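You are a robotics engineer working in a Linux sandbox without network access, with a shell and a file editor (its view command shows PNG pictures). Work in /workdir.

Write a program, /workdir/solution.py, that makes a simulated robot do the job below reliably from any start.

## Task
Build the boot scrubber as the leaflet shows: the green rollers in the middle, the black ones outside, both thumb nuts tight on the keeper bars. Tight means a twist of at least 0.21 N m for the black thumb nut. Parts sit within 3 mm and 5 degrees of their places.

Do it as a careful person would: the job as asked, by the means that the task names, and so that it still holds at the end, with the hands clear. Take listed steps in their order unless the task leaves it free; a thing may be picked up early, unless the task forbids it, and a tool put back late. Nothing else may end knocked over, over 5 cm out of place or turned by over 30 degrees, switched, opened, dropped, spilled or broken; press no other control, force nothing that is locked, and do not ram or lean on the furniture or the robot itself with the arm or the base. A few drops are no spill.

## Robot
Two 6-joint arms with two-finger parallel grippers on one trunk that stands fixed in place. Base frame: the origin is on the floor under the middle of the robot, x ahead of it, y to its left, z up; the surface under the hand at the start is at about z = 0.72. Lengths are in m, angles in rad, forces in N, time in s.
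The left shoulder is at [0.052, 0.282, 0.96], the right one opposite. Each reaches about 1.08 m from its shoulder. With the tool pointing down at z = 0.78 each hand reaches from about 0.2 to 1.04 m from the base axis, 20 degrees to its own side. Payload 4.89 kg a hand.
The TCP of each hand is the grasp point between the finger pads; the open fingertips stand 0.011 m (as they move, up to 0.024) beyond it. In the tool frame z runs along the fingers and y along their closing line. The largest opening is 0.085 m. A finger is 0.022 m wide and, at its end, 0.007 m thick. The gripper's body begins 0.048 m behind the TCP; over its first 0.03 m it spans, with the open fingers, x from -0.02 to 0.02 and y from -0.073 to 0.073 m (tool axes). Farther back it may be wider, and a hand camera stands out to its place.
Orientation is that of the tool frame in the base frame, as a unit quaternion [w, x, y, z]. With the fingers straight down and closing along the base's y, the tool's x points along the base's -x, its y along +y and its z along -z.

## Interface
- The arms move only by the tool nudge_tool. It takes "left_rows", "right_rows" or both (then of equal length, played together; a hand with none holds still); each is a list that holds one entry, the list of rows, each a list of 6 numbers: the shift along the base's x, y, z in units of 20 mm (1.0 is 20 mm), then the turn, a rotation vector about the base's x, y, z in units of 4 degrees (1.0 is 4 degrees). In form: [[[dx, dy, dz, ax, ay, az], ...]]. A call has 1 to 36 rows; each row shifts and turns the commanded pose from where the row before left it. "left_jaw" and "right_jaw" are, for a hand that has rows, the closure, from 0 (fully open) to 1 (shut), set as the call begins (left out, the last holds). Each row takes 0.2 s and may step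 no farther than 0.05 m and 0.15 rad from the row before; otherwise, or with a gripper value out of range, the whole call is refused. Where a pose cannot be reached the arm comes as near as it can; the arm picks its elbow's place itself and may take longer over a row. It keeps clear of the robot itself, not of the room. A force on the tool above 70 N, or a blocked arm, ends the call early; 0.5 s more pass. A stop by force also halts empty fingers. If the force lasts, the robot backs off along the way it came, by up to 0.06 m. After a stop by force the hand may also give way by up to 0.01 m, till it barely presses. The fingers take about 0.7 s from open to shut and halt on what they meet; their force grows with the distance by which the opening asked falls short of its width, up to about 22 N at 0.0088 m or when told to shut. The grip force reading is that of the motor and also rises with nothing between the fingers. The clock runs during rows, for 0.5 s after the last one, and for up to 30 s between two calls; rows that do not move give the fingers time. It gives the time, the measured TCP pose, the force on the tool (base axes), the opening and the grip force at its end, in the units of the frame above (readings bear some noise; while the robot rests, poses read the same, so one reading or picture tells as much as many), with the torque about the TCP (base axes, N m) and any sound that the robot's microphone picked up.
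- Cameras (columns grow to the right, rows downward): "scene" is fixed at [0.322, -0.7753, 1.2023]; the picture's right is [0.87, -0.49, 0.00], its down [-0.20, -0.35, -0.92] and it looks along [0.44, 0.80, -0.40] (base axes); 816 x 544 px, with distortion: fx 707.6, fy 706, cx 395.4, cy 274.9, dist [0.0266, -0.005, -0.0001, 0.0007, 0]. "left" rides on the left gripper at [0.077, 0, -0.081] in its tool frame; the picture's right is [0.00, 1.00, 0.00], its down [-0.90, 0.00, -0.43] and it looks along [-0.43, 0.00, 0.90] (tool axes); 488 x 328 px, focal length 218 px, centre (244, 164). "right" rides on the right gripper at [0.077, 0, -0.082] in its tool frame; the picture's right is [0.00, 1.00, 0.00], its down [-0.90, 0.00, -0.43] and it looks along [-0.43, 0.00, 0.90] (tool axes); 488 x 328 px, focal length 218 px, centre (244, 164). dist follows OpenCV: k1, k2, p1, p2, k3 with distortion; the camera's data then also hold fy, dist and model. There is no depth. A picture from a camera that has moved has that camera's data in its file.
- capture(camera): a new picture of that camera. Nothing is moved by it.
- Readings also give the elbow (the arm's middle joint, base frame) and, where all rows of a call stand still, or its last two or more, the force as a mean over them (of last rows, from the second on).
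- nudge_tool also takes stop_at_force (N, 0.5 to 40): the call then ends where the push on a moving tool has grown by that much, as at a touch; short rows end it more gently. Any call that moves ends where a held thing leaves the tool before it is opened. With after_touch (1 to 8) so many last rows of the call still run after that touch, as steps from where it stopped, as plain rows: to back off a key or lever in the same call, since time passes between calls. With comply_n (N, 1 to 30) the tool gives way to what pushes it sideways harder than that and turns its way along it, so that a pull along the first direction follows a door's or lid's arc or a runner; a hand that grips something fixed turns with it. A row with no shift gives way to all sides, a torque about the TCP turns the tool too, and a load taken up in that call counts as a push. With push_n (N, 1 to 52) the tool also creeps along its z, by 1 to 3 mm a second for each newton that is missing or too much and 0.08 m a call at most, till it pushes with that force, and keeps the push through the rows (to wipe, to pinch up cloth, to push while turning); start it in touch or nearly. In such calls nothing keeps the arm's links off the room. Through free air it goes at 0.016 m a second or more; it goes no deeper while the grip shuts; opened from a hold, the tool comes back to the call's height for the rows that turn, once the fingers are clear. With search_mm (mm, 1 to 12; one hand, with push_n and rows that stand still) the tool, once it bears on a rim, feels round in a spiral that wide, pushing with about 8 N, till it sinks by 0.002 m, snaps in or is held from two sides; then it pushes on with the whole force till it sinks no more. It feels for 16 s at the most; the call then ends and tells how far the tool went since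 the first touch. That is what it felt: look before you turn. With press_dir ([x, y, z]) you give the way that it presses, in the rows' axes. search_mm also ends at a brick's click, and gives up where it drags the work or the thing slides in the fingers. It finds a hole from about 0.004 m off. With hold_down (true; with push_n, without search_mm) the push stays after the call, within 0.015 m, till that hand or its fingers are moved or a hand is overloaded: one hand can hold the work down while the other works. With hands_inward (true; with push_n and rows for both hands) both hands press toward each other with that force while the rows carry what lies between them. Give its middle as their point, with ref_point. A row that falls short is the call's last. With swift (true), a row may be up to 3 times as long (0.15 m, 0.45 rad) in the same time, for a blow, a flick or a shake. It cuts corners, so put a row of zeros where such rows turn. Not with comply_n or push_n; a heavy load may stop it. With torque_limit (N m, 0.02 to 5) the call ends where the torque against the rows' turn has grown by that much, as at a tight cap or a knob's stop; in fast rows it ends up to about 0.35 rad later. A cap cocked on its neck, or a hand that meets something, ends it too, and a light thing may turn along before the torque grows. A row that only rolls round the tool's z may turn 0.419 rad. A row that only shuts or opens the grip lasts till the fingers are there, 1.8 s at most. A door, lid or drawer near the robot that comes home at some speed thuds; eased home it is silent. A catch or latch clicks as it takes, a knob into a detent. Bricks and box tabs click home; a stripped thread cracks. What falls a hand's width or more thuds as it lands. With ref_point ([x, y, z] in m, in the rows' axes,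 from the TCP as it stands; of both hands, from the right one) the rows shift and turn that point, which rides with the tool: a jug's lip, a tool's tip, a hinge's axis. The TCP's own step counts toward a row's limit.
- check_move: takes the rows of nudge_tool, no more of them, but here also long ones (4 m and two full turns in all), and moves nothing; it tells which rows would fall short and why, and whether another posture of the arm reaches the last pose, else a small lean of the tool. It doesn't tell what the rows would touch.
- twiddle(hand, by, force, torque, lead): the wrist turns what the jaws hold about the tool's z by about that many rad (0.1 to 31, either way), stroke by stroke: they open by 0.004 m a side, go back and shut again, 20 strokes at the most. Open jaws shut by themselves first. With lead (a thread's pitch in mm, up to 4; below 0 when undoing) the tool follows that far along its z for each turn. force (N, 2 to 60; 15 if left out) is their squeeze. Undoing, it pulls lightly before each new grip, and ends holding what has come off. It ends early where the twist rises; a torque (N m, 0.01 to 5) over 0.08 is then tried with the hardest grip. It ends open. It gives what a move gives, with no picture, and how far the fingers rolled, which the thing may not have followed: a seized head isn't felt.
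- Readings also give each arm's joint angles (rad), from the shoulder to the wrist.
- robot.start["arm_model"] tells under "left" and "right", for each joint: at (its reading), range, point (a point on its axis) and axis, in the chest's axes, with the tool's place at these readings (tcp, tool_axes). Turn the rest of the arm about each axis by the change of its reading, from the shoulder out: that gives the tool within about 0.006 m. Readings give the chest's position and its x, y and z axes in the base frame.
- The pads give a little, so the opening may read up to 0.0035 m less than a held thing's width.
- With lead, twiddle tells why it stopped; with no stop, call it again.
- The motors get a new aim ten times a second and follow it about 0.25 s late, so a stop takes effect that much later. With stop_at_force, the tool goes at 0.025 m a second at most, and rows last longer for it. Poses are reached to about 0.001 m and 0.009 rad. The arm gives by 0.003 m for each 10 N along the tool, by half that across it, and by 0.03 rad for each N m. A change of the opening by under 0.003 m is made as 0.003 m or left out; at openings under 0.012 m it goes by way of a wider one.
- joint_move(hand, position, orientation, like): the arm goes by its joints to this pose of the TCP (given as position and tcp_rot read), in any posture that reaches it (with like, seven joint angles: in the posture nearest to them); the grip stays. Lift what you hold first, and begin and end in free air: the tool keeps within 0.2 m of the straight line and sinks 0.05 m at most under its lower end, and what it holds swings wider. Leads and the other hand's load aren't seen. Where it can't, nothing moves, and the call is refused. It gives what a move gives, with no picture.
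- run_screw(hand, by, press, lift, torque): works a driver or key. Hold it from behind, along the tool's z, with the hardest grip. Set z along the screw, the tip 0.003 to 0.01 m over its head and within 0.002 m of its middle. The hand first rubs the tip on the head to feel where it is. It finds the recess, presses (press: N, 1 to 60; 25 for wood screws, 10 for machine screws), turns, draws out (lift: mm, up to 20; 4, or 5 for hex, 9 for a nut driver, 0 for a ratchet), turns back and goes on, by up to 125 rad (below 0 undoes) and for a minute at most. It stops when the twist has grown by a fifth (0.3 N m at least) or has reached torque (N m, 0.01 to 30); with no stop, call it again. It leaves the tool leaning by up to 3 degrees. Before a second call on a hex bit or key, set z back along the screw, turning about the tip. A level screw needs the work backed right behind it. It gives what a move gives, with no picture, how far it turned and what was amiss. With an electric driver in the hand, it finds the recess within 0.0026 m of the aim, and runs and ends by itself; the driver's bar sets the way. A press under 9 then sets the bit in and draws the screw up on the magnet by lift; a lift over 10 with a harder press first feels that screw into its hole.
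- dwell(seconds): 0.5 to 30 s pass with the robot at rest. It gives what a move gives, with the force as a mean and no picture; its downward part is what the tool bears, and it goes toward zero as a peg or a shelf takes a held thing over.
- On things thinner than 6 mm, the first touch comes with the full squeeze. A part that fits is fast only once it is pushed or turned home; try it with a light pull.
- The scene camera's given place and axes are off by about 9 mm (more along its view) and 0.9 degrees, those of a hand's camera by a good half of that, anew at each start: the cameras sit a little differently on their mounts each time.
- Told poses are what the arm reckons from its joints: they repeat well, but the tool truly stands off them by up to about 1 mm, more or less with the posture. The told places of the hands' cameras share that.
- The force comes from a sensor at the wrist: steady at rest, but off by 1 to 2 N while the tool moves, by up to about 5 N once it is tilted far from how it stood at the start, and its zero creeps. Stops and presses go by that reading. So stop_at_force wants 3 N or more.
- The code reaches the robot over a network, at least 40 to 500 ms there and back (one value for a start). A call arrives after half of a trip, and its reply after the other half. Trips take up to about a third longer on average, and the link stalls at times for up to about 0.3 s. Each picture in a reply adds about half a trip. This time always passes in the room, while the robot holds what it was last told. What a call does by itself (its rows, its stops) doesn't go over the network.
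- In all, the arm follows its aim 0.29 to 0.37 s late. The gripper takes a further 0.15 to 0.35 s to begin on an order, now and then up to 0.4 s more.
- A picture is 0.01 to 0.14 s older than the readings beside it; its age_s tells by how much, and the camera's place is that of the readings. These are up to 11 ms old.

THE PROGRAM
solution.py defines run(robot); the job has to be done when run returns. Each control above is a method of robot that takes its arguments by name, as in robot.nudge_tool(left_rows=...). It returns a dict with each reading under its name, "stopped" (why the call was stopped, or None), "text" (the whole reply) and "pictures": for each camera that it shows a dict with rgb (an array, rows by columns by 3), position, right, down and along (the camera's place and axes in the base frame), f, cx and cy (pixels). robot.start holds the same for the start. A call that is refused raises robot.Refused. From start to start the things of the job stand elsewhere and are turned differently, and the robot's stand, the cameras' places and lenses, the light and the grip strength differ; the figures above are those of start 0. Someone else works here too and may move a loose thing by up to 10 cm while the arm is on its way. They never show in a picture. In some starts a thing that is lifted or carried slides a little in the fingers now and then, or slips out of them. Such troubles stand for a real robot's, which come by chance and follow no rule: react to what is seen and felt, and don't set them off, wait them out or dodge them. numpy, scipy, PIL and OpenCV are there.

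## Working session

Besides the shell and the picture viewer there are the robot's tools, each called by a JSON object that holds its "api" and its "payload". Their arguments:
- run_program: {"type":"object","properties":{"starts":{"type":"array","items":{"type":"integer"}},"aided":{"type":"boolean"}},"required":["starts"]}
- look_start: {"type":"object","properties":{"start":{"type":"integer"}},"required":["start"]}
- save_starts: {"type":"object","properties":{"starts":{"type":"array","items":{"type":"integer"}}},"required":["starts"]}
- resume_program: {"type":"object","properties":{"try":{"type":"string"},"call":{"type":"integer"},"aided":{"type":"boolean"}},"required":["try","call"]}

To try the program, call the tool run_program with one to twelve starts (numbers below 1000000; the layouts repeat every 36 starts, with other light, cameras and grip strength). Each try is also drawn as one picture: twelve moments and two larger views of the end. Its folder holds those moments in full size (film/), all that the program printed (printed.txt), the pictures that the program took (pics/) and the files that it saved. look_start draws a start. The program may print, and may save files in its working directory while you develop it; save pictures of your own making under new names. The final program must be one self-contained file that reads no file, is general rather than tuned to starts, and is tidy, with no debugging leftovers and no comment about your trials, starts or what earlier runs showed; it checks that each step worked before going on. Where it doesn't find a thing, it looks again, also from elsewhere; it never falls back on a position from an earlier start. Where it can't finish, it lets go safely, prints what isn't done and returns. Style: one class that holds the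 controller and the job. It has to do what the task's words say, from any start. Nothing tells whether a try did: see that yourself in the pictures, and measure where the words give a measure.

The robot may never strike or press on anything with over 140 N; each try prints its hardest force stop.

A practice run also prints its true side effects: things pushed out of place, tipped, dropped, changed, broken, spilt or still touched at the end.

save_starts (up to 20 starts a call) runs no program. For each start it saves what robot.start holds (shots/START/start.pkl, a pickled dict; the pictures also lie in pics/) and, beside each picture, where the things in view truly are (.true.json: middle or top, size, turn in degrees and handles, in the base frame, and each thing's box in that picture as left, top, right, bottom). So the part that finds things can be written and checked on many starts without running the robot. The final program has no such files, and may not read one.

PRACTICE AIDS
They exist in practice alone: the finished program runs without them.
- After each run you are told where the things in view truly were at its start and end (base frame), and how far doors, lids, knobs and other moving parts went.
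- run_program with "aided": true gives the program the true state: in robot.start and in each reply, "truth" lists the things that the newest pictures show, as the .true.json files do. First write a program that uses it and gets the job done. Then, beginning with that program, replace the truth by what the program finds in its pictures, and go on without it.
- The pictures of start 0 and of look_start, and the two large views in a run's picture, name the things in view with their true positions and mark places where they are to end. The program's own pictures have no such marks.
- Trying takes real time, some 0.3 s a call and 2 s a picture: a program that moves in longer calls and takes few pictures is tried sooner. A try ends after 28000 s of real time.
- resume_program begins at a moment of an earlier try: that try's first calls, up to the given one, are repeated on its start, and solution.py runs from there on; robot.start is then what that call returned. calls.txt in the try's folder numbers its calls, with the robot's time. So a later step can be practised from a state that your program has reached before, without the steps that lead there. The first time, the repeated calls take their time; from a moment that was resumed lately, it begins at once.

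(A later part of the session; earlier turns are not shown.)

```bash
cd /workdir && wc -l src/*.py && cat src/d_job.py
```

```text
  307 src/a_geometry.py
  219 src/b_vision.py
  131 src/c_grips.py
  822 src/d_job.py
 1479 total
# ----------------------------------------------------------------------------- the job

PARKED = {"right": shift(0.45, -0.31, 1.03) @ DOWN, "left": shift(0.45, 0.31, 1.03) @ DOWN}
BENCH_AREA = (-0.21, 0.35, -0.61, 0.61)
FRAME_AREA = (-0.2, 0.2, -0.3, 0.3)         # where a part may lie on top of other things
THREAD_LENGTH = 6 * MM          # that a nut runs down, after sliding onto its stud
MOST_STEPS = 30
TRIAL_TWISTS = (0.28, 0.28, 0.25, 0.23)     # N m; a nut is tight from 0.21 on


class ScrubberBuilder:
    """Controls the robot and takes it through the leaflet's steps."""

    def __init__(self, robot):
        self.robot = robot
        self.state = robot.start
        chest = np.array(self.state["chest position"])
        self.arms = {h: arm_geometry(self.state["arm_model"][h], chest) for h in HANDS}
        self.told_mounts = {h: inv(self.tool(h)) @ self.told_camera(self.state["pictures"][h])
                            for h in HANDS}
        self.mounts = dict(self.told_mounts)    # the cameras' poses in the tools' axes
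        self.woods = {h: np.array([170.0, 142.0, 115.0]) for h in HANDS}
        self.kit = None
        self.kits = {}                          # the kit's pose as each calibrated hand has it
        self.hand = HANDS[0]                    # the one at work; the other is parked
        self.held = None
        self.loose = []
        self.leaflet = None
        self.cloth = []
        self.fitted = set()
        self.twists = {}                        # that the tightened nuts have borne

    # ---- readings and plain moves

    def tool(self, hand=None):
        hand = hand or self.hand
        w, x, y, z = self.state[hand + "_tcp_rot"]
        pose = shift(*self.state[hand + "_position"])
        pose[:3, :3] = Rotation.from_quat([x, y, z, w]).as_matrix()
        return pose

    def opening(self, hand=None):
        return self.state[(hand or self.hand) + "_gripper_width"]

    def play(self, rows, opening=None, **options):
        """Plays rows on the working hand and returns why they were stopped, if they were."""
        if opening is not None:
            options[self.hand + "_jaw"] = float(np.clip(1 - opening / FULL_OPENING, 0, 1))
        for first in range(0, len(rows), 36):
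            options[self.hand + "_rows"] = [np.asarray(rows[first:first + 36], float).tolist()]
            self.state = self.robot.nudge_tool(**options)
            self.check_hold()
            if self.state["stopped"]:
                return self.state["stopped"]
        return None

    def move(self, goal, step=0.035, turn_step=0.12, **options):
        poses = way(self.arms[self.hand], self.tool(), goal, step, turn_step)
        rows = [np.r_[(b[:3, 3] - a[:3, 3]) / 0.02,
                      cv2.Rodrigues(b[:3, :3] @ a[:3, :3].T)[0].ravel() / (4 * DEG)]
                for a, b in zip(poses, poses[1:])]
        return self.play(rows, **options)

    def go(self, goal, **options):
        """A move through free air, which has to arrive."""
        stopped = self.move(goal, **options)
        if stopped or norm(self.tool()[:3, 3] - goal[:3, 3]) > 8 * MM:
            raise Trouble(f"the {self.hand} hand did not arrive: {stopped}")

    def go_exactly(self, goal):
        for _ in range(4):
            miss = inv(self.tool()) @ goal
            if norm(miss[:3, 3]) < 0.35 * MM and norm(cv2.Rodrigues(miss[:3, :3])[0]) < 0.004:
                return
            self.go(goal, step=0.015)

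    def set_opening(self, opening):
        self.play([np.zeros(6)], opening)

    def check_hold(self):
        if self.held and (self.opening() < self.held.width - 5 * MM
                          or "left the tool" in (self.state["stopped"] or "")):
            kind, self.held = self.held.kind, None
            raise Trouble(f"the {kind} slipped out of the fingers")

    # ---- keeping clear

    def obstacles(self, but=None):
        """Two lists of (pose, solids): what things lie on, and everything else."""
        others = [(self.kit, FRAME + CLEATS + CRADLES + WALLS + self.cloth),
                  (self.kit @ shift(0.19, 0, -0.012) @ turn(y=LEAFLET_LEAN)
                   if self.leaflet is None else self.leaflet, [LEAFLET])]
        others += [(self.kit @ PLACES[name][1], KINDS[PLACES[name][0]].solids)
                   for name in self.fitted]
        others += [(part.pose, KINDS[part.kind].solids) for part in self.loose if part is not but]
        return [(self.kit, [BOARD, BENCH])], others

    def reach_cost(self, hand, tool):
        stand = posture(self.arms[hand], tool)
        from_idle_hand = norm(stand.links[:, :2] - PARKED[OTHER[hand]][:2, 3], axis=1).min()
        if stand.spare < 14 * MM or abs(stand.roll) > 2.8 or from_idle_hand < 0.22:
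            return math.inf
        lean = math.acos(np.clip(-tool[2, 2], -1, 1))
        return ((lean / (20 * DEG)) ** 2 + max(0, 2 - stand.spare / 0.02)
                + 0.2 * abs(stand.roll) + 3 * max(0, abs(stand.roll) - 2.3))

    def room_cost(self, hand, option, obstacles, wanted):
        """What it costs that hand and arm have less than the wanted room around them."""
        ground, others = obstacles
        links = posture(self.arms[hand], option.tool).links
        if clearance(ground + others, links, LINK_RADII) < 0:
            return math.inf
        points = moved(option.tool, hand_skin(round(option.opening / MM)))
        gaps = np.array([clearance(ground, points) * 1.5, clearance(others, points)])
        if gaps.min() < wanted / 4 - 2 * MM:
            return math.inf
        return 8 * (np.maximum(1 - gaps / wanted, 0) ** 2).sum()

    def cheapest(self, hand, options, obstacles, wanted=4 * MM, limit=math.inf):
        """The option with the least cost, once reach and room are counted in."""
        best = NO_OPTION._replace(cost=limit)
        rated = [o._replace(cost=o.cost + self.reach_cost(hand, o.tool)) for o in options
                 if o.tool[2, 2] < -0.45 and o.cost < limit]
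        for option in sorted(rated, key=lambda o: o.cost):
            if option.cost >= best.cost:
                break
            cost = option.cost + self.room_cost(hand, option, obstacles, wanted)
            if cost < best.cost:
                best = option._replace(cost=cost)
        return best if best.tool is not None else NO_OPTION

    def travel(self, goal, opening=None):
        """Goes to a pose by the lowest route that keeps hand, arm and load clear."""
        arm, start = self.arms[self.hand], self.tool()
        ground, others = self.obstacles()
        points = [hand_skin(round(width / MM)) for width in {self.opening(), opening or 0} if width]
        if self.held:
            points += [moved(self.held.pose, skin(body, 12 * MM))
                       for body in KINDS[self.held.kind].solids]
        points = np.vstack(points or [hand_skin(0)])

        def room(pose):
            stand = posture(arm, pose)
            return min(clearance(ground + others, moved(pose, points)), stand.spare * 4,
                       clearance(others, stand.links, LINK_RADII) + 15 * MM, 15 * MM)

        def raised(pose, height):
            return shift(z=max(0, self.kit[2, 3] + height - pose[2, 3])) @ pose

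        enough = min(room(start), room(goal)) - 1 * MM
        best = (-math.inf, None)
        for height in (0, 0.10, 0.125, 0.16, 0.21, 0.28):
            stops = [start, raised(start, height), raised(goal, height), goal]
            legs = [(a, b) for a, b in zip(stops, stops[1:]) if not np.allclose(a, b)]
            least = min((room(pose) for a, b in legs for pose in way(arm, a, b, 0.015, 0.12)),
                        default=enough)
            if least > best[0]:
                best = (least, legs)
            if least >= enough:
                break
        if best[0] < min(enough, 0) - 2 * MM:
            raise Trouble(f"no clear way for the {self.hand} hand")
        for _, stop in best[1]:
            self.go(stop, opening=opening, step=0.025 if self.held else 0.035)

    def use(self, hand):
        """Sets this hand to work, after parking the other one."""
        idle = OTHER[hand]
        if norm((self.tool(idle) - PARKED[idle])[:3, 3]) > 0.02:
            self.hand = idle
            self.travel(PARKED[idle], FULL_OPENING)
        self.hand = hand
        self.kit = self.kits.get(hand, self.kit)

    def withdraw(self, length):
        """Draws the tool straight back."""
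        self.move(self.tool() @ shift(z=-length), step=0.012)

    # ---- pictures

    @staticmethod
    def told_camera(picture):
        pose = shift(*picture["position"])
        axes = np.array([picture["right"], picture["down"], picture["along"]]).T
        pose[:3, :3] = Rotation.from_matrix(axes).as_matrix()
        return pose

    def make_view(self, hand, picture):
        tool = self.told_camera(picture) @ inv(self.told_mounts[hand])
        tool[:3, 3] = self.state[hand + "_position"]
        view = SimpleNamespace(
            rgb=cv2.GaussianBlur(np.asarray(picture["rgb"], np.float32), (0, 0), 0.7) + 4,
            tool=tool, camera=tool @ self.mounts[hand], focal=picture["f"],
            centre=np.array([picture["cx"], picture["cy"]]) - 0.5)
        hidden = cover(view, tool, finger_solids(self.opening(hand)) + [KNUCKLES],
                       3 if hand in self.kits else 14)
        view.free = (~hidden).astype(np.float32)
        if self.kit is not None:
            wood = is_wood(view.rgb) & cover(view, self.kit, [BOARD]) & ~hidden
            if wood.sum() > 1500:
                self.woods[hand] = np.median(view.rgb[wood], axis=0)
        view.features, view.masks = colour_maps(view.rgb, self.woods[hand])
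        return view

    def look(self, hand=None):
        hand = hand or self.hand
        self.state = self.robot.dwell(seconds=0.5)
        self.check_hold()
        return self.make_view(hand, self.robot.capture(camera=hand)["pictures"][hand])

    def viewpoints(self, hand, target, slants, span, yaws, angles):
        """Tool poses from which the camera sees the target from `span` away, one for each
        slant (a horizontal vector, in radians off straight down), and their cost. The target
        shows at one of `angles` off the tool's z. Far targets are seen from nearer the arm,
        and hemmed-in ones from farther away."""
        outward = (target - self.arms[hand].shoulder) * (1, 1, 0)
        obstacles = self.obstacles()
        best = (math.inf, None)
        for farther, extra in itertools.product((0, 0.06, 0.12), np.arange(0, 41, 8) * DEG):
            cost = farther / 0.015 + extra / (8 * DEG)
            if cost >= best[0]:
                continue
            chosen = []
            for slant in slants:
                slant = slant + outward / norm(outward) * extra
                sight = turn(*np.cross(slant, UP))[:3, :3] @ -UP
                options = []
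                for yaw, angle in itertools.product(yaws, angles):
                    level = turn(z=yaw) @ DOWN
                    ray = level[:3, :3] @ (-math.sin(angle * DEG), 0, math.cos(angle * DEG))
                    tool = turn(*swing(ray, sight)) @ level
                    tool[:3, 3] = (target - (span + farther) * sight
                                   - tool[:3, :3] @ self.mounts[hand][:3, 3])
                    options.append(Option(0, tool, FULL_OPENING))
                chosen.append(self.cheapest(hand, options, obstacles, 25 * MM))
            cost += np.mean([option.cost for option in chosen])
            if cost < best[0]:
                best = (cost, [option.tool for option in chosen])
        return best

    def look_at(self, target, slants, span, yaws, angles=(0, 14, 27), hands=None):
        """Pictures of a target, taken by the hand that is best placed for them."""
        plans = [(self.viewpoints(hand, target, slants, span, yaws, angles), hand)
                 for hand in hands or self.kits]
        (_, tools), hand = min(plans, key=lambda plan: plan[0][0] + 0.7 * (plan[1] != self.hand))
        views = []
        for tool in tools or []:
            self.use(hand)
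            self.travel(tool, FULL_OPENING)
            views.append(self.look())
        return views

    def look_closely(self, kind, pose):
        """Pictures of a part from several sides; a long part lies across them."""
        along = (self.kit if kind == "thumb nut" else pose)[:3, 0]
        yaw = math.atan2(along[1], along[0])
        if kind == "thumb nut":
            azimuths, slant, span, yaws = (0, 120, 240), 20, 0.17, range(0, 360, 45)
        else:
            azimuths, slant, span, yaws = (90, 270), 13, 0.22, (90, 270)
        slants = [turn(z=yaw + a * DEG)[:3, 0] * slant * DEG for a in azimuths]
        views = self.look_at(pose[:3, 3], slants, span, [yaw + a * DEG for a in yaws])
        if not views:
            raise Trouble(f"no hand can look at the {kind}")
        return views

    # ---- finding the kit

    def spot_kit(self, views):
        """The rough pose of the board, from the wood around the grey frame."""
        cell, origin = 5 * MM, shift(0.2, -0.8, BENCH_Z + BOARD_THICKNESS)
        chart = plan_view(views, [is_wood(view.rgb).astype(np.float32) for view in views],
                          origin, (220, 340), cell)
        patches = [(-0.19, 0.17, -0.41, 0.41, -0.5), (-0.155, 0.135, -0.375, 0.375, 1.0),
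                   (-0.11, 0.11, -0.25, 0.25, 0.0), (-0.1, 0.1, -0.1, 0.1, -0.5)]
        for pose, _ in matches(chart, origin, patches, np.arange(-70, 71, 2) * DEG, 0.9, cell):
            return pose
        return None

    def find_kit(self):
        """Looks for the board from where the hands are, then from higher up and to the sides."""
        views = [self.look(hand) for hand in HANDS]
        kit = self.spot_kit(views)
        for yaw, hand in itertools.product((0, 50, -50), HANDS):
            if kit is None:
                self.hand = hand
                self.go(shift(z=0.12) @ PARKED[hand] @ turn(z=yaw * DEG), opening=FULL_OPENING)
                views.append(self.look())
                kit = self.spot_kit(views)
        if kit is None:
            raise Trouble("the kit's board is not to be seen")
        self.kit = kit

    def calibrate(self, hand):
        """Finds the kit's pose, and how the hand's camera sits, from views of the frame."""
        ahead, left = self.kit[:3, 0], self.kit[:3, 1]
        yaw = math.atan2(ahead[1], ahead[0])
        near = -1 if hand == "right" else 1
        stations = [(0, 0, 14 * ahead, 0.27), (0, 90, 14 * left, 0.24), (0, 0, 34 * ahead, 0.22),
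                    (-0.09 * near, 0, 14 * ahead, 0.19), (0, -90, -14 * left, 0.24),
                    (0, 90 * -near, 34 * -near * left, 0.22), (0.09 * near, 0, 14 * ahead, 0.19)]
        if self.viewpoints(hand, self.kit[:3, 3], [14 * DEG * ahead], 0.27, [yaw], [14])[0] > 8:
            return
        views = [view for y, spin, slant, span in stations for view in self.look_at(
< truncated lines 311-524 >
...s

    def free_spots(self, kind, origin, but=None):
        """The resting spots that have room for a part, as goals."""
        _, others = self.obstacles(but)
        points = np.vstack([skin(body, 10 * MM) for body in KINDS[kind].solids[:1]])
        goals = []
        for cost, spot in resting_spots(kind):
            pose = self.kit @ spot
            room = clearance(others, moved(pose, points))
            if room > 8 * MM:
                rolls = spins(kind) if "roller" in kind else [turn()]
                cost += 3 * norm(pose[:2, 3] - origin[:2]) + max(0, 3 - room / (12 * MM))
                goals += [(cost, pose @ roll, None) for roll in rolls]
        return goals

    def take(self, part, plan):
        """Takes a part, after a last look that it still lies where it was measured."""
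        kind, tool = KINDS[part.kind], plan.take.tool
        self.use(plan.hand)
        self.travel(tool @ shift(z=-0.055), plan.take.opening)
        view = self.look()
        pose, fit = fit_pose([view], kind.marks, part.pose, (1.5, 1.5, 0.5, 0.5, 0.3, 0.5))
        share = colour_share([view], kind, pose)
        self.debug("pre", part.kind, fit=fit, share=share, pose=pose, views=[view], plan=plan)
        if fit.match < 0.3 or share < 0.5 or norm(fit.change[:3]) > 4 * MM:
            raise Trouble(f"the {part.kind} no longer lies where it was")
        tool = pose @ inv(part.pose) @ tool
        self.go(tool @ shift(z=-0.04))
        self.move(tool, step=4 * MM, stop_at_force=6)
        if norm(self.tool()[:3, 3] - tool[:3, 3]) > 3.5 * MM:
            raise Trouble(f"the fingers met something on their way to the {part.kind}")
        self.set_opening(0)
        narrowest = plan.grip.width - plan.grip.slack
        if not narrowest - 3.5 * MM < self.opening() < plan.grip.width + 3.5 * MM:
            self.let_go(max(plan.take.opening, self.opening() + 8 * MM))
            raise Trouble(f"the fingers did not close on the {part.kind}")
        self.held = SimpleNamespace(kind=part.kind, width=narrowest, pose=inv(plan.grip.pose))
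        self.loose = [other for other in self.loose if other is not part]
        if self.move(shift(z=0.045) @ self.tool(), step=5 * MM, stop_at_force=15):
            self.move(tool, step=2 * MM, stop_at_force=20)
            self.let_go(plan.take.opening)
            raise Trouble(f"the {part.kind} is caught on something")

    def measure_held(self, view):
        """Corrects the held part's pose in the tool's axes. The fingers leave it only the
        freedom to slide and turn between them."""
        kind = KINDS[self.held.kind]
        free = (4, 0.4, 0.4, 0.2, 0.2, 0.2) if kind.solids[0] is BRUSH else (4, 0.4, 2, 0.2, 2, 0.2)
        start = view.tool @ self.held.pose
        pose, fit = fit_pose([view], kind.marks, start, free)
        pivot = shift(*(inv(self.held.pose)[:3, 3]))
        slid, other = best_fit([view], kind.marks,
                               start @ pivot @ slides(self.held.kind) @ inv(pivot), free)
        self.debug("held", self.held.kind, fit=fit, pose=pose, views=[view], start=start,
                   other=other.match, slid=inv(start) @ slid)
        if other.match > fit.match + 0.15 or colour_share([view], kind, pose, kind.stretches) < 0.5:
            pose, fit = slid, other
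        if fit.match < 0.35 or colour_share([view], kind, pose, kind.stretches) < 0.5:
            raise Trouble(f"the {self.held.kind} is not seen as it should lie in the fingers")
        self.held.pose = inv(view.tool) @ pose

    def grip_held(self):
        return Grip(0, inv(self.held.pose), max(self.held.width, self.opening()))

    def let_go(self, opening):
        self.held = None
        self.set_opening(opening)
        self.withdraw(0.055)

    def lay_down(self, put):
        """Lays the held part on the board."""
        pose, _ = put.note
        kind = self.held.kind
        self.travel(shift(z=0.035) @ put.tool)
        self.move(shift(z=-0.006) @ put.tool, step=3 * MM, stop_at_force=4)
        self.let_go(put.opening)
        self.loose.append(SimpleNamespace(kind=kind, pose=pose, score=2.0))

    def seat(self, put):
        """Lowers the held part into its place, lets go of it and returns the place's name."""
        goal, name = put.note
        kind, place = self.held.kind, inv(self.kit) @ goal
        entry, hover, beside = {"keeper bar": (0.03, 0.036, 0.03),
                                "thumb nut": (0.012, 0.02, -0.04)}.get(kind, (0.016, 0.04, 0.05))
        for attempt in range(4):
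            tool = self.kit @ place @ inv(self.held.pose)
            aside = tool[:3, 0] * (1, 1, 0) * beside
            outboard = self.kit[:3, 1] * np.sign(place[1, 3])
            if "roller" not in kind and outboard @ tool[:3, 0] < 0.5:
                aside += 0.04 * outboard
            self.travel(shift(*(aside + hover * UP)) @ tool)
            view = self.look()
            self.measure_held(view)
            load = cover(view, view.tool @ self.held.pose, KINDS[kind].solids, 4)
            self.follow_kit([masked(view, load)], self.frame_marks() if kind != "thumb nut"
                            else [STUD_MARKS[int(place[1, 3] > 0)]])
            tool = self.kit @ place @ inv(self.held.pose)
            if norm((tool - put.tool)[:3, 3]) > 3 * MM:
                put = self.best_put(self.hand, self.grip_held(), [(0, self.kit @ place, name)],
                                    self.obstacles())
                if put.tool is None:
                    raise Trouble(f"the {kind} has slid too far in the fingers")
            self.go(shift(z=hover) @ tool, step=0.015)
            self.go_exactly(shift(z=entry) @ tool)
            self.debug("entry", name)
            if self.insert(kind, tool, feel=attempt > 0):
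                self.debug("seated", name)
                self.let_go(put.opening)
                return name
            self.go(shift(z=hover) @ self.tool(), step=0.01)
        raise Trouble(f"the {name} does not go into its place")

    def insert(self, kind, tool, feel):
        """Lowers the tool to this pose. If the part stops short, it may feel for the way in."""
        def height():
            return self.tool()[2, 3] - tool[2, 3]

        stopped = self.move(shift(z=-3 * MM) @ tool, step=1.5 * MM, stop_at_force=5)
        self.debug("insert", kind, height=height(), stopped=stopped)
        if feel and height() > 2.2 * MM:
            self.play([np.zeros(6)] * 2, push_n=8, search_mm=4, press_dir=[0, 0, -1])
            self.debug("search", kind, height=height(), stopped=self.state["stopped"])
        return height() < 2.2 * MM

    # ---- checking and tightening

    def sits_well(self, name, views):
        """Whether the views show the part in its place, or a nut on its way down to it."""
        kind, place = PLACES[name]
        is_nut = kind == "thumb nut"
        for other in self.fitted:
            if PLACES[other][1][2, 3] > place[2, 3]:
                views = [masked(view, cover(view, self.kit @ PLACES[other][1],
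                                            KINDS[PLACES[other][0]].solids, 3)) for view in views]
        for rise in (1, 0.5, 0) if is_nut and name not in self.twists else (0,):
            start = self.kit @ shift(z=rise * THREAD_LENGTH) @ place
            pose, fit = fit_pose(views, KINDS[kind].marks, start, (2, 2, 2, 2, 2, 2))
            share = colour_share(views, KINDS[kind], pose, KINDS[kind].stretches)
            angle = angle_between(pose[:3, 2 * is_nut], start[:3, 2 * is_nut])
            self.debug("sits", name, fit=fit, share=share, pose=pose, views=views, angle=angle)
            if (fit.match > 0.4 and share > 0.45 and norm(fit.change[:3]) < 2.8 * MM
                    and angle < (5 if is_nut else 1.6) * DEG):
                return True
        return False

    def look_at_frame(self):
        ahead = math.atan2(self.kit[1, 0], self.kit[0, 0])
        slants = [turn(z=ahead + azimuth * DEG)[:3, 0] * 18 * DEG for azimuth in (0, 110, -110)]
        return self.look_at(moved(self.kit, (0, 0, 0.035)), slants, 0.25,
                            ahead + np.array([-90, 0, 90]) * DEG, [14, 22])

    def review(self):
        """Looks at the frame and strikes off the fitted parts that don't sit in their places."""
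        views = self.look_at_frame()
        if not self.follow_kit(views, self.frame_marks()):
            self.kits = {}
            raise Trouble("the frame is not seen where it was")
        for name, (kind, place) in PLACES.items():
            if (name in self.fitted and not self.sits_well(name, views)
                    and not self.sits_well(name, self.look_closely(kind, self.kit @ place))):
                self.fitted.remove(name)
                self.twists.pop(name, None)
                raise Trouble(f"the {name} does not sit right")

    def tighten(self, name):
        """Runs a nut down its stud until it is felt to be tight."""
        def upright(hand):
            nut = self.kits[hand] @ PLACES[name][1] @ seating_grips("thumb nut")[0].pose
            return min((nut @ turn(z=yaw * DEG) for yaw in range(0, 360, 30)),
                       key=lambda tool: self.reach_cost(hand, tool))

        self.use(min(self.kits, key=lambda h: self.reach_cost(h, upright(h)) + (h != self.hand)))
        tool = upright(self.hand)
        self.travel(shift(z=0.03) @ tool, 0.042)
        if self.move(shift(z=THREAD_LENGTH - 1 * MM) @ tool, step=4 * MM, stop_at_force=6):
            raise Trouble(f"the fingers met something on their way to the {name}")
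        for _ in range(5):
            self.state = self.robot.twiddle(hand=self.hand, by=20, force=15, lead=1.0, torque=0.24)
            self.debug("twiddle", name, height=self.tool()[2, 3] - tool[2, 3])
            if self.state["stopped"] or self.state["fingers rolled"] < 12:
                twist = next((t for t in TRIAL_TWISTS if self.bears(t, tool)), None)
                if twist:
                    self.twists[name] = twist
                    self.withdraw(0.055)
                    return
        raise Trouble(f"the {name} does not get tight")

    def bears(self, twist, tool):
        """Whether the nut at this pose of the tool stands up to a twist, turned slowly on."""
        self.go(shift(z=1 * MM) @ tool, opening=0.042)
        self.set_opening(0)
        if abs(self.opening() - KINDS["thumb nut"].width) > 4 * MM:
            self.let_go(0.042)
            raise Trouble("the fingers do not find the thumb nut on its stud")
        stopped = self.play([[0, 0, 0, 0, 0, -0.5]] * 25, torque_limit=twist)
        self.debug("bears", twist, height=self.tool()[2, 3] - tool[2, 3])
        self.set_opening(0.042)
        return "torque grew" in (stopped or "")

    # ---- the steps

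    def fit_one(self, kind):
        """Brings one part of this kind to a place, or else to where it lies handier."""
        part = self.find(kind)
        for name in PLACES:
            if (PLACES[name][0] == kind and name not in self.fitted
                    and norm((self.kit @ PLACES[name][1] - part.pose)[:3, 3]) < 9 * MM
                    and self.sits_well(name, self.look_closely(kind, part.pose))):
                self.loose = [other for other in self.loose if other is not part]
                self.fitted.add(name)
                return
        tilt = angle_between(part.pose[:3, 2], UP)
        if tilt < {"thumb nut": 9, "keeper bar": 35}.get(kind, 90) * DEG:
            plan = self.plan(part, seating_grips(kind), self.seats(part))
            if plan.cost < math.inf:
                self.take(part, plan)
                self.fitted.add(self.seat(plan.put))
                self.review()
                return
        plan = self.plan(part, shifting_grips(kind), self.free_spots(kind, part.pose[:3, 3], part))
        if plan.cost == math.inf:
            part.score -= 0.5
            raise Trouble(f"no grip reaches the {kind}")
        self.take(part, plan)
        self.lay_down(plan.put)
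        print(f"A {kind} was laid handier.")

    def free_hand(self):
        """Lays down what the working hand holds, and lifts the hand clear."""
        if self.held:
            spots = self.free_spots(self.held.kind, self.tool()[:3, 3])
            put = self.best_put(self.hand, self.grip_held(), spots, self.obstacles())
            try:
                if put.tool is not None:
                    self.lay_down(put)
            except Trouble as trouble:
                print(f"While laying a part down, {trouble}.")
        if self.held:
            self.move(shift(z=-0.3) @ self.tool(), step=5 * MM, stop_at_force=4)
            self.let_go(self.opening() + 8 * MM)
        elif self.tool()[2, 3] < BENCH_Z + 0.11:
            self.withdraw(0.05)

    def left_to_do(self):
        """The nuts that wait to be tightened, and the places that wait for their parts."""
        slack = [name for name in PLACES if PLACES[name][0] == "thumb nut"
                 and name in self.fitted and name not in self.twists]
        return slack, [name for name in PLACES if name not in self.fitted]

    def set_up(self):
        """Finds the kit, calibrates each hand that can work at it, and lists the parts."""
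        self.find_kit()
        for hand in HANDS:
            try:
                self.calibrate(hand)
            except Trouble as trouble:
                print(f"Going on without the {hand} hand: {trouble}.")
        if not self.kits:
            raise Trouble("neither hand has measured the frame")
        self.survey()

    def build(self):
        troubled = False
        for _ in range(MOST_STEPS):
            try:
                if not self.kits:
                    self.set_up()
                if troubled:
                    self.review()
                    self.survey()
                troubled = False
                slack, vacant = self.left_to_do()
                if slack:
                    self.tighten(slack[0])
                    self.review()
                elif vacant:
                    self.fit_one(PLACES[vacant[0]][0])
                else:
                    return
            except (Trouble, self.robot.Refused) as trouble:
                print(f"Trying again: {trouble}.")
                troubled = True
                self.free_hand()

    def run(self):
        try:
            self.build()
            self.travel(PARKED[self.hand], FULL_OPENING)
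        except (Trouble, self.robot.Refused) as trouble:
            print(f"Stopped: {trouble}.")
        slack, vacant = self.left_to_do()
        for name in vacant:
            print(f"Not done: the {name} is not in its place.")
        for name in slack:
            print(f"Not done: the {name} is not tight.")
        if not slack and not vacant:
            print(f"Built; both thumb nuts bore {min(self.twists.values())} N m.")

    def debug(self, *args, **kwargs):
        pass


def run(robot):
    ScrubberBuilder(robot).run()
```

```bash
cd /workdir && sed -n 305,530p src/d_job.py
```

```text
            moved(self.kit, (0, y, 0.02)), [slant * DEG], span, [yaw + spin * DEG], [14], [hand])]

        def kit(change):
            return self.kit @ shift(*change[6:9]) @ turn(z=change[9])

        marks = self.frame_marks()
        sights = [(view, marks, lambda c, view=view: inv(view.camera @ nudge(c)) @ kit(c))
                  for view in self.without_fitted(views)]
        spread = np.multiply([4, 4, 8, 0.5, 0.5, 0.5, 6, 6, 1, 1.5],
                             [MM] * 3 + [DEG] * 3 + [MM] * 3 + [DEG])
        fit = Fit(None, 0, 0)
        for x, y, depth, reach in itertools.product((0, 7, -7), (0, 7, -7), (0, 12, -12), (10, 18)):
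            if fit.match < 0.85:
                guess = np.array([0, 0, depth, 0, 0, 0, x, y, 0, 0]) * MM
                fit = max(fit, fit_edges(sights, spread, (reach, reach, 8, 5, 3, 2, 2), guess),
                          key=lambda fit: fit.match)
        self.debug("calib", hand, fit=fit, views=views)
        if len(views) > 3 and fit.match > 0.7:
            self.mounts[hand] = self.mounts[hand] @ nudge(fit.change)
            self.kit = self.kits[hand] = kit(fit.change)

    def frame_marks(self):
        """What shows of the frame, with the bars that are on it."""
        marks = list(FLOOR_MARKS)
        for s, name in zip(SIDES, ("right keeper bar", "left keeper bar")):
            marks += fitted_bar_marks(s) if name in self.fitted else wall_marks(s)
        return marks

    def without_fitted(self, views):
        """The views without the fitted rollers and nuts, which hide some of the frame."""
        for kind, place in (PLACES[name] for name in self.fitted):
            if kind != "keeper bar":
                views = [masked(view, cover(view, self.kit @ place, KINDS[kind].solids[:1], 3))
                         for view in views]
        return views

    def follow_kit(self, views, marks):
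        """Corrects the kit's pose by what these views show of its marks, if they show them."""
        pose, fit = fit_pose(self.without_fitted(views), marks, self.kit, (1, 1, 0.5, 0, 0, 0.15))
        self.debug("follow", fit=fit, views=views, marks=marks, pose=pose)
        if fit.match > 0.45:
            self.kit = self.kits[self.hand] = pose
        return fit.match > 0.45

    # ---- finding the parts

    def chart(self, views, colour, height, area=BENCH_AREA):
        """A map of an area at this height above the board, and the map's origin."""
        x0, x1, y0, y1 = area
        origin = self.kit @ shift(x0, y0, height)
        shape = round((x1 - x0) / CELL), round((y1 - y0) / CELL)
        return plan_view(views, [view.masks[colour] for view in views], origin, shape), origin

    def find_bystanders(self, views):
        """Finds the leaflet, whose pictures look like parts, and any cloth on the bench."""
        chart, origin = self.chart(views, "white", -BOARD_THICKNESS)
        chart[:170] = np.minimum(chart[:170], 0)
        patches = [(-0.03, 0.014, -0.24, 0.24, -1.0), (0, 0.014, -0.21, 0.21, 1.0)]
        for foot, score in matches(chart, origin, patches, np.arange(-24, 25) * DEG, 0.8):
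            self.leaflet = foot @ turn(y=LEAFLET_LEAN)
            self.debug("leaflet", pose=foot, score=score)
            break
        chart, origin = self.chart(views, "blue", 0.01)
        blue = cv2.morphologyEx(np.uint8(chart > 0), cv2.MORPH_OPEN, np.ones((5, 5), np.uint8))
        self.cloth = []
        for column, row, columns, rows, area in cv2.connectedComponentsWithStats(blue)[2][1:]:
            if area > 500:
                x, y = ((inv(self.kit) @ origin)[:2, 3] + (row * CELL, column * CELL)) / MM
                x1, y1 = x + rows * CELL / MM, y + columns * CELL / MM
                self.cloth += [solid((x + inset, x1 - inset), (y + inset, y1 - inset), (-12, top))
                               for inset, top in ((15, 25), (32, 140))]

    def spot_parts(self, views, least_score=0.55):
        """The loose parts that these views show, the long ones first."""
        if self.leaflet is not None:
            views = [masked(view, cover(view, self.leaflet, [LEAFLET_PRINT])) for view in views]
        known = [(PLACES[name][0], self.kit @ PLACES[name][1]) for name in self.fitted]
        parts = []
        for name, kind in KINDS.items():
            alike = [(pose, KINDS[other].solids) for other, pose
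                     in known + [(part.kind, part.pose) for part in parts]
                     if KINDS[other].colour == kind.colour]
            rest = views
            for pose, solids in alike:
                rest = [masked(view, cover(view, pose, solids, 3)) for view in rest]
            angles = np.arange(0, 180, 45 if name == "thumb nut" else 4) * DEG
            found = []
            for rise, area in ((0, BENCH_AREA), (0.025, FRAME_AREA), (0.05, FRAME_AREA)):
                chart, origin = self.chart(rest, kind.colour, kind.height + rise, area)
                found += [(score - 2 * rise, rise, pose) for pose, score in itertools.islice(
                    matches(chart, origin, kind.blob, angles, least_score), 4)]
            for score, rise, pose in found:
                if not any(other > score and level != rise and norm((rival - pose)[:2, 3]) < 0.05
                           for other, level, rival in found):
                    better, fit = fit_pose(views, kind.marks, pose, (5, 5, 8, 0, 4, 3),
                                           (8, 6, 4, 3, 2))
                    parts.append(SimpleNamespace(kind=name, score=score, match=fit.match,
                                                 pose=better if fit.match > 0.35 else pose))
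        return parts

    def survey(self):
        """Looks over the bench from above and lists the loose parts."""
        ahead = self.kit[:3, 0]
        yaw = math.atan2(ahead[1], ahead[0])
        views = []
        for s in sorted(SIDES, reverse=self.hand == "left"):
            for x, y, slant, span in ((0, 0.29, 15, 0.44), (0.12, 0.17, 12, 0.37)):
                views += self.look_at(moved(self.kit, (x, s * y, 0)), [slant * DEG * ahead], span,
                                      [yaw], [15])
        self.find_bystanders(views)
        self.loose = self.spot_parts(views)
        self.debug("survey", views=views)

    def inspect(self, part):
        """Looks closely at a listed part and its neighbours. Returns it as measured, or None
        if it is not there."""
        for _ in range(3):
            kind, aim = part.kind, part.pose[:3, 3]
            views = self.look_closely(kind, part.pose)
            near = [p for p in self.spot_parts(views) if norm(p.pose[:3, 3] - aim) < 0.13]
            self.loose = near + [p for p in self.loose if norm(p.pose[:3, 3] - aim) > 0.12]
            alike = [p for p in near if p.kind == kind]
            if not alike:
                return None
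            part = max(alike, key=lambda p: p.score - 4 * norm(p.pose[:3, 3] - aim))
            if norm((part.pose[:3, 3] - aim)[:2]) < 30 * MM:
                break
        level = shift(*part.pose[:3, 3]) @ turn(z=math.atan2(part.pose[1, 0], part.pose[0, 0]))
        spread = (4, 4, 5, 15, 15, 0) if kind == "thumb nut" else (6, 4, 5, 15, 4, 3)
        starts = level @ attitudes(kind)
        pose, fit = best_fit(views, KINDS[kind].marks, starts, spread)
        for axis, s in itertools.product(np.eye(3), SIDES):
            if fit.match < 0.7:
                pose, fit = max((pose, fit), best_fit(
                    views, KINDS[kind].marks, shift(*axis * s * 5 * MM) @ starts, spread),
                    key=lambda result: result[1].match)
        part.pose = tidied(kind, pose, self.kit[:3, 0])
        share = colour_share(views, KINDS[kind], part.pose)
        self.debug("inspect", kind, fit=fit, share=share, pose=part.pose, views=views, level=level)
        if fit.match > 0.4 and share > 0.5:
            return part
        self.loose = [p for p in self.loose if p is not part]
        return None

    def search(self, kind):
        """Looks for a kind of part from many places, until it shows."""
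        ahead = self.kit[:3, 0]
        yaws = math.atan2(ahead[1], ahead[0]) + np.arange(-90, 91, 45) * DEG
        for y, x in itertools.product((0, -0.2, 0.2, -0.42, 0.42), (0.12, -0.08)):
            views = self.look_at(moved(self.kit, (x, y, 0)), [0 * ahead], 0.3, yaws, [14])
            for part in self.spot_parts(views, 0.4) if views else []:
                if part.kind == kind:
                    part = self.inspect(part)
                    if part:
                        return part
        return None

    def find(self, kind):
        """A loose part of this kind, measured closely."""
        for fresh in (False, True):
            if fresh:
                self.survey()
            for _ in range(5):
                listed = [part for part in self.loose if part.kind == kind]
                if listed:
                    hand = self.tool()[:3, 3]
                    part = self.inspect(max(
                        listed, key=lambda p: min(p.score, 1.1) - 0.3 * norm(p.pose[:3, 3] - hand)))
                    if part:
                        return part
        part = self.search(kind)
        if part is None:
            raise Trouble(f"no loose {kind} is to be seen")
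        return part

    # ---- taking and putting

    def best_put(self, hand, grip, goals, obstacles, limit=math.inf):
        """The cheapest way to let go of a part at one of the goals (cost, pose, note)."""
        return self.cheapest(hand, [
            Option(cost + extra_cost, pose @ grip.pose, grip.width + extra, (pose, note))
            for cost, pose, note in goals for extra, extra_cost in ((9 * MM, 0), (5 * MM, 1))],
            obstacles, limit=limit)

    def plan(self, part, choices, goals):
        """The hand, the grip, and the tool's poses to take a part and to put it at a goal."""
        obstacles = self.obstacles(but=part)
        best = SimpleNamespace(cost=math.inf)
        turned = [part.pose @ spin for spin in spins(part.kind)]
        for grip in sorted(choices, key=lambda grip: grip.cost):
            for hand in self.kits:
                cost = grip.cost + 0.5 * (hand != self.hand)
                take = self.cheapest(hand, [
                    Option(extra_cost, pose @ grip.pose, grip.width + extra) for pose in turned
                    for extra, extra_cost in ((16 * MM, 0), (10 * MM, 0.7), (5 * MM, 3))],
                    obstacles, limit=best.cost - cost)
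                if take.tool is not None:
                    put = self.best_put(hand, grip, goals, obstacles, best.cost - cost - take.cost)
                    if put.tool is not None:
                        best = SimpleNamespace(cost=cost + take.cost + put.cost, hand=hand,
                                               grip=grip, take=take, put=put)
        return best

    def seats(self, part):
        """The open places for a part, as goals. Far slots go first, while there is room."""
        goals = []
        for name, (kind, place) in PLACES.items():
            if kind == part.kind and name not in self.fitted:
                pose = self.kit @ shift(z=THREAD_LENGTH * (kind == "thumb nut")) @ place
                cost = 3 * norm(pose[:2, 3] - part.pose[:2, 3])
                if name.startswith("near") and name.replace("near", "far") not in self.fitted:
                    cost += 6
                goals += [(cost + 20 * abs(spin[1, 2]), pose @ spin, name) for spin in spins(kind)]
        return goals

    def free_spots(self, kind, origin, but=None):
        """The resting spots that have room for a part, as goals."""
        _, others = self.obstacles(but)
        points = np.vstack([skin(body, 10 * MM) for body in KINDS[kind].solids[:1]])
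        goals = []
        for cost, spot in resting_spots(kind):
            pose = self.kit @ spot
            room = clearance(others, moved(pose, points))
            if room > 8 * MM:
                rolls = spins(kind) if "roller" in kind else [turn()]
                cost += 3 * norm(pose[:2, 3] - origin[:2]) + max(0, 3 - room / (12 * MM))
```

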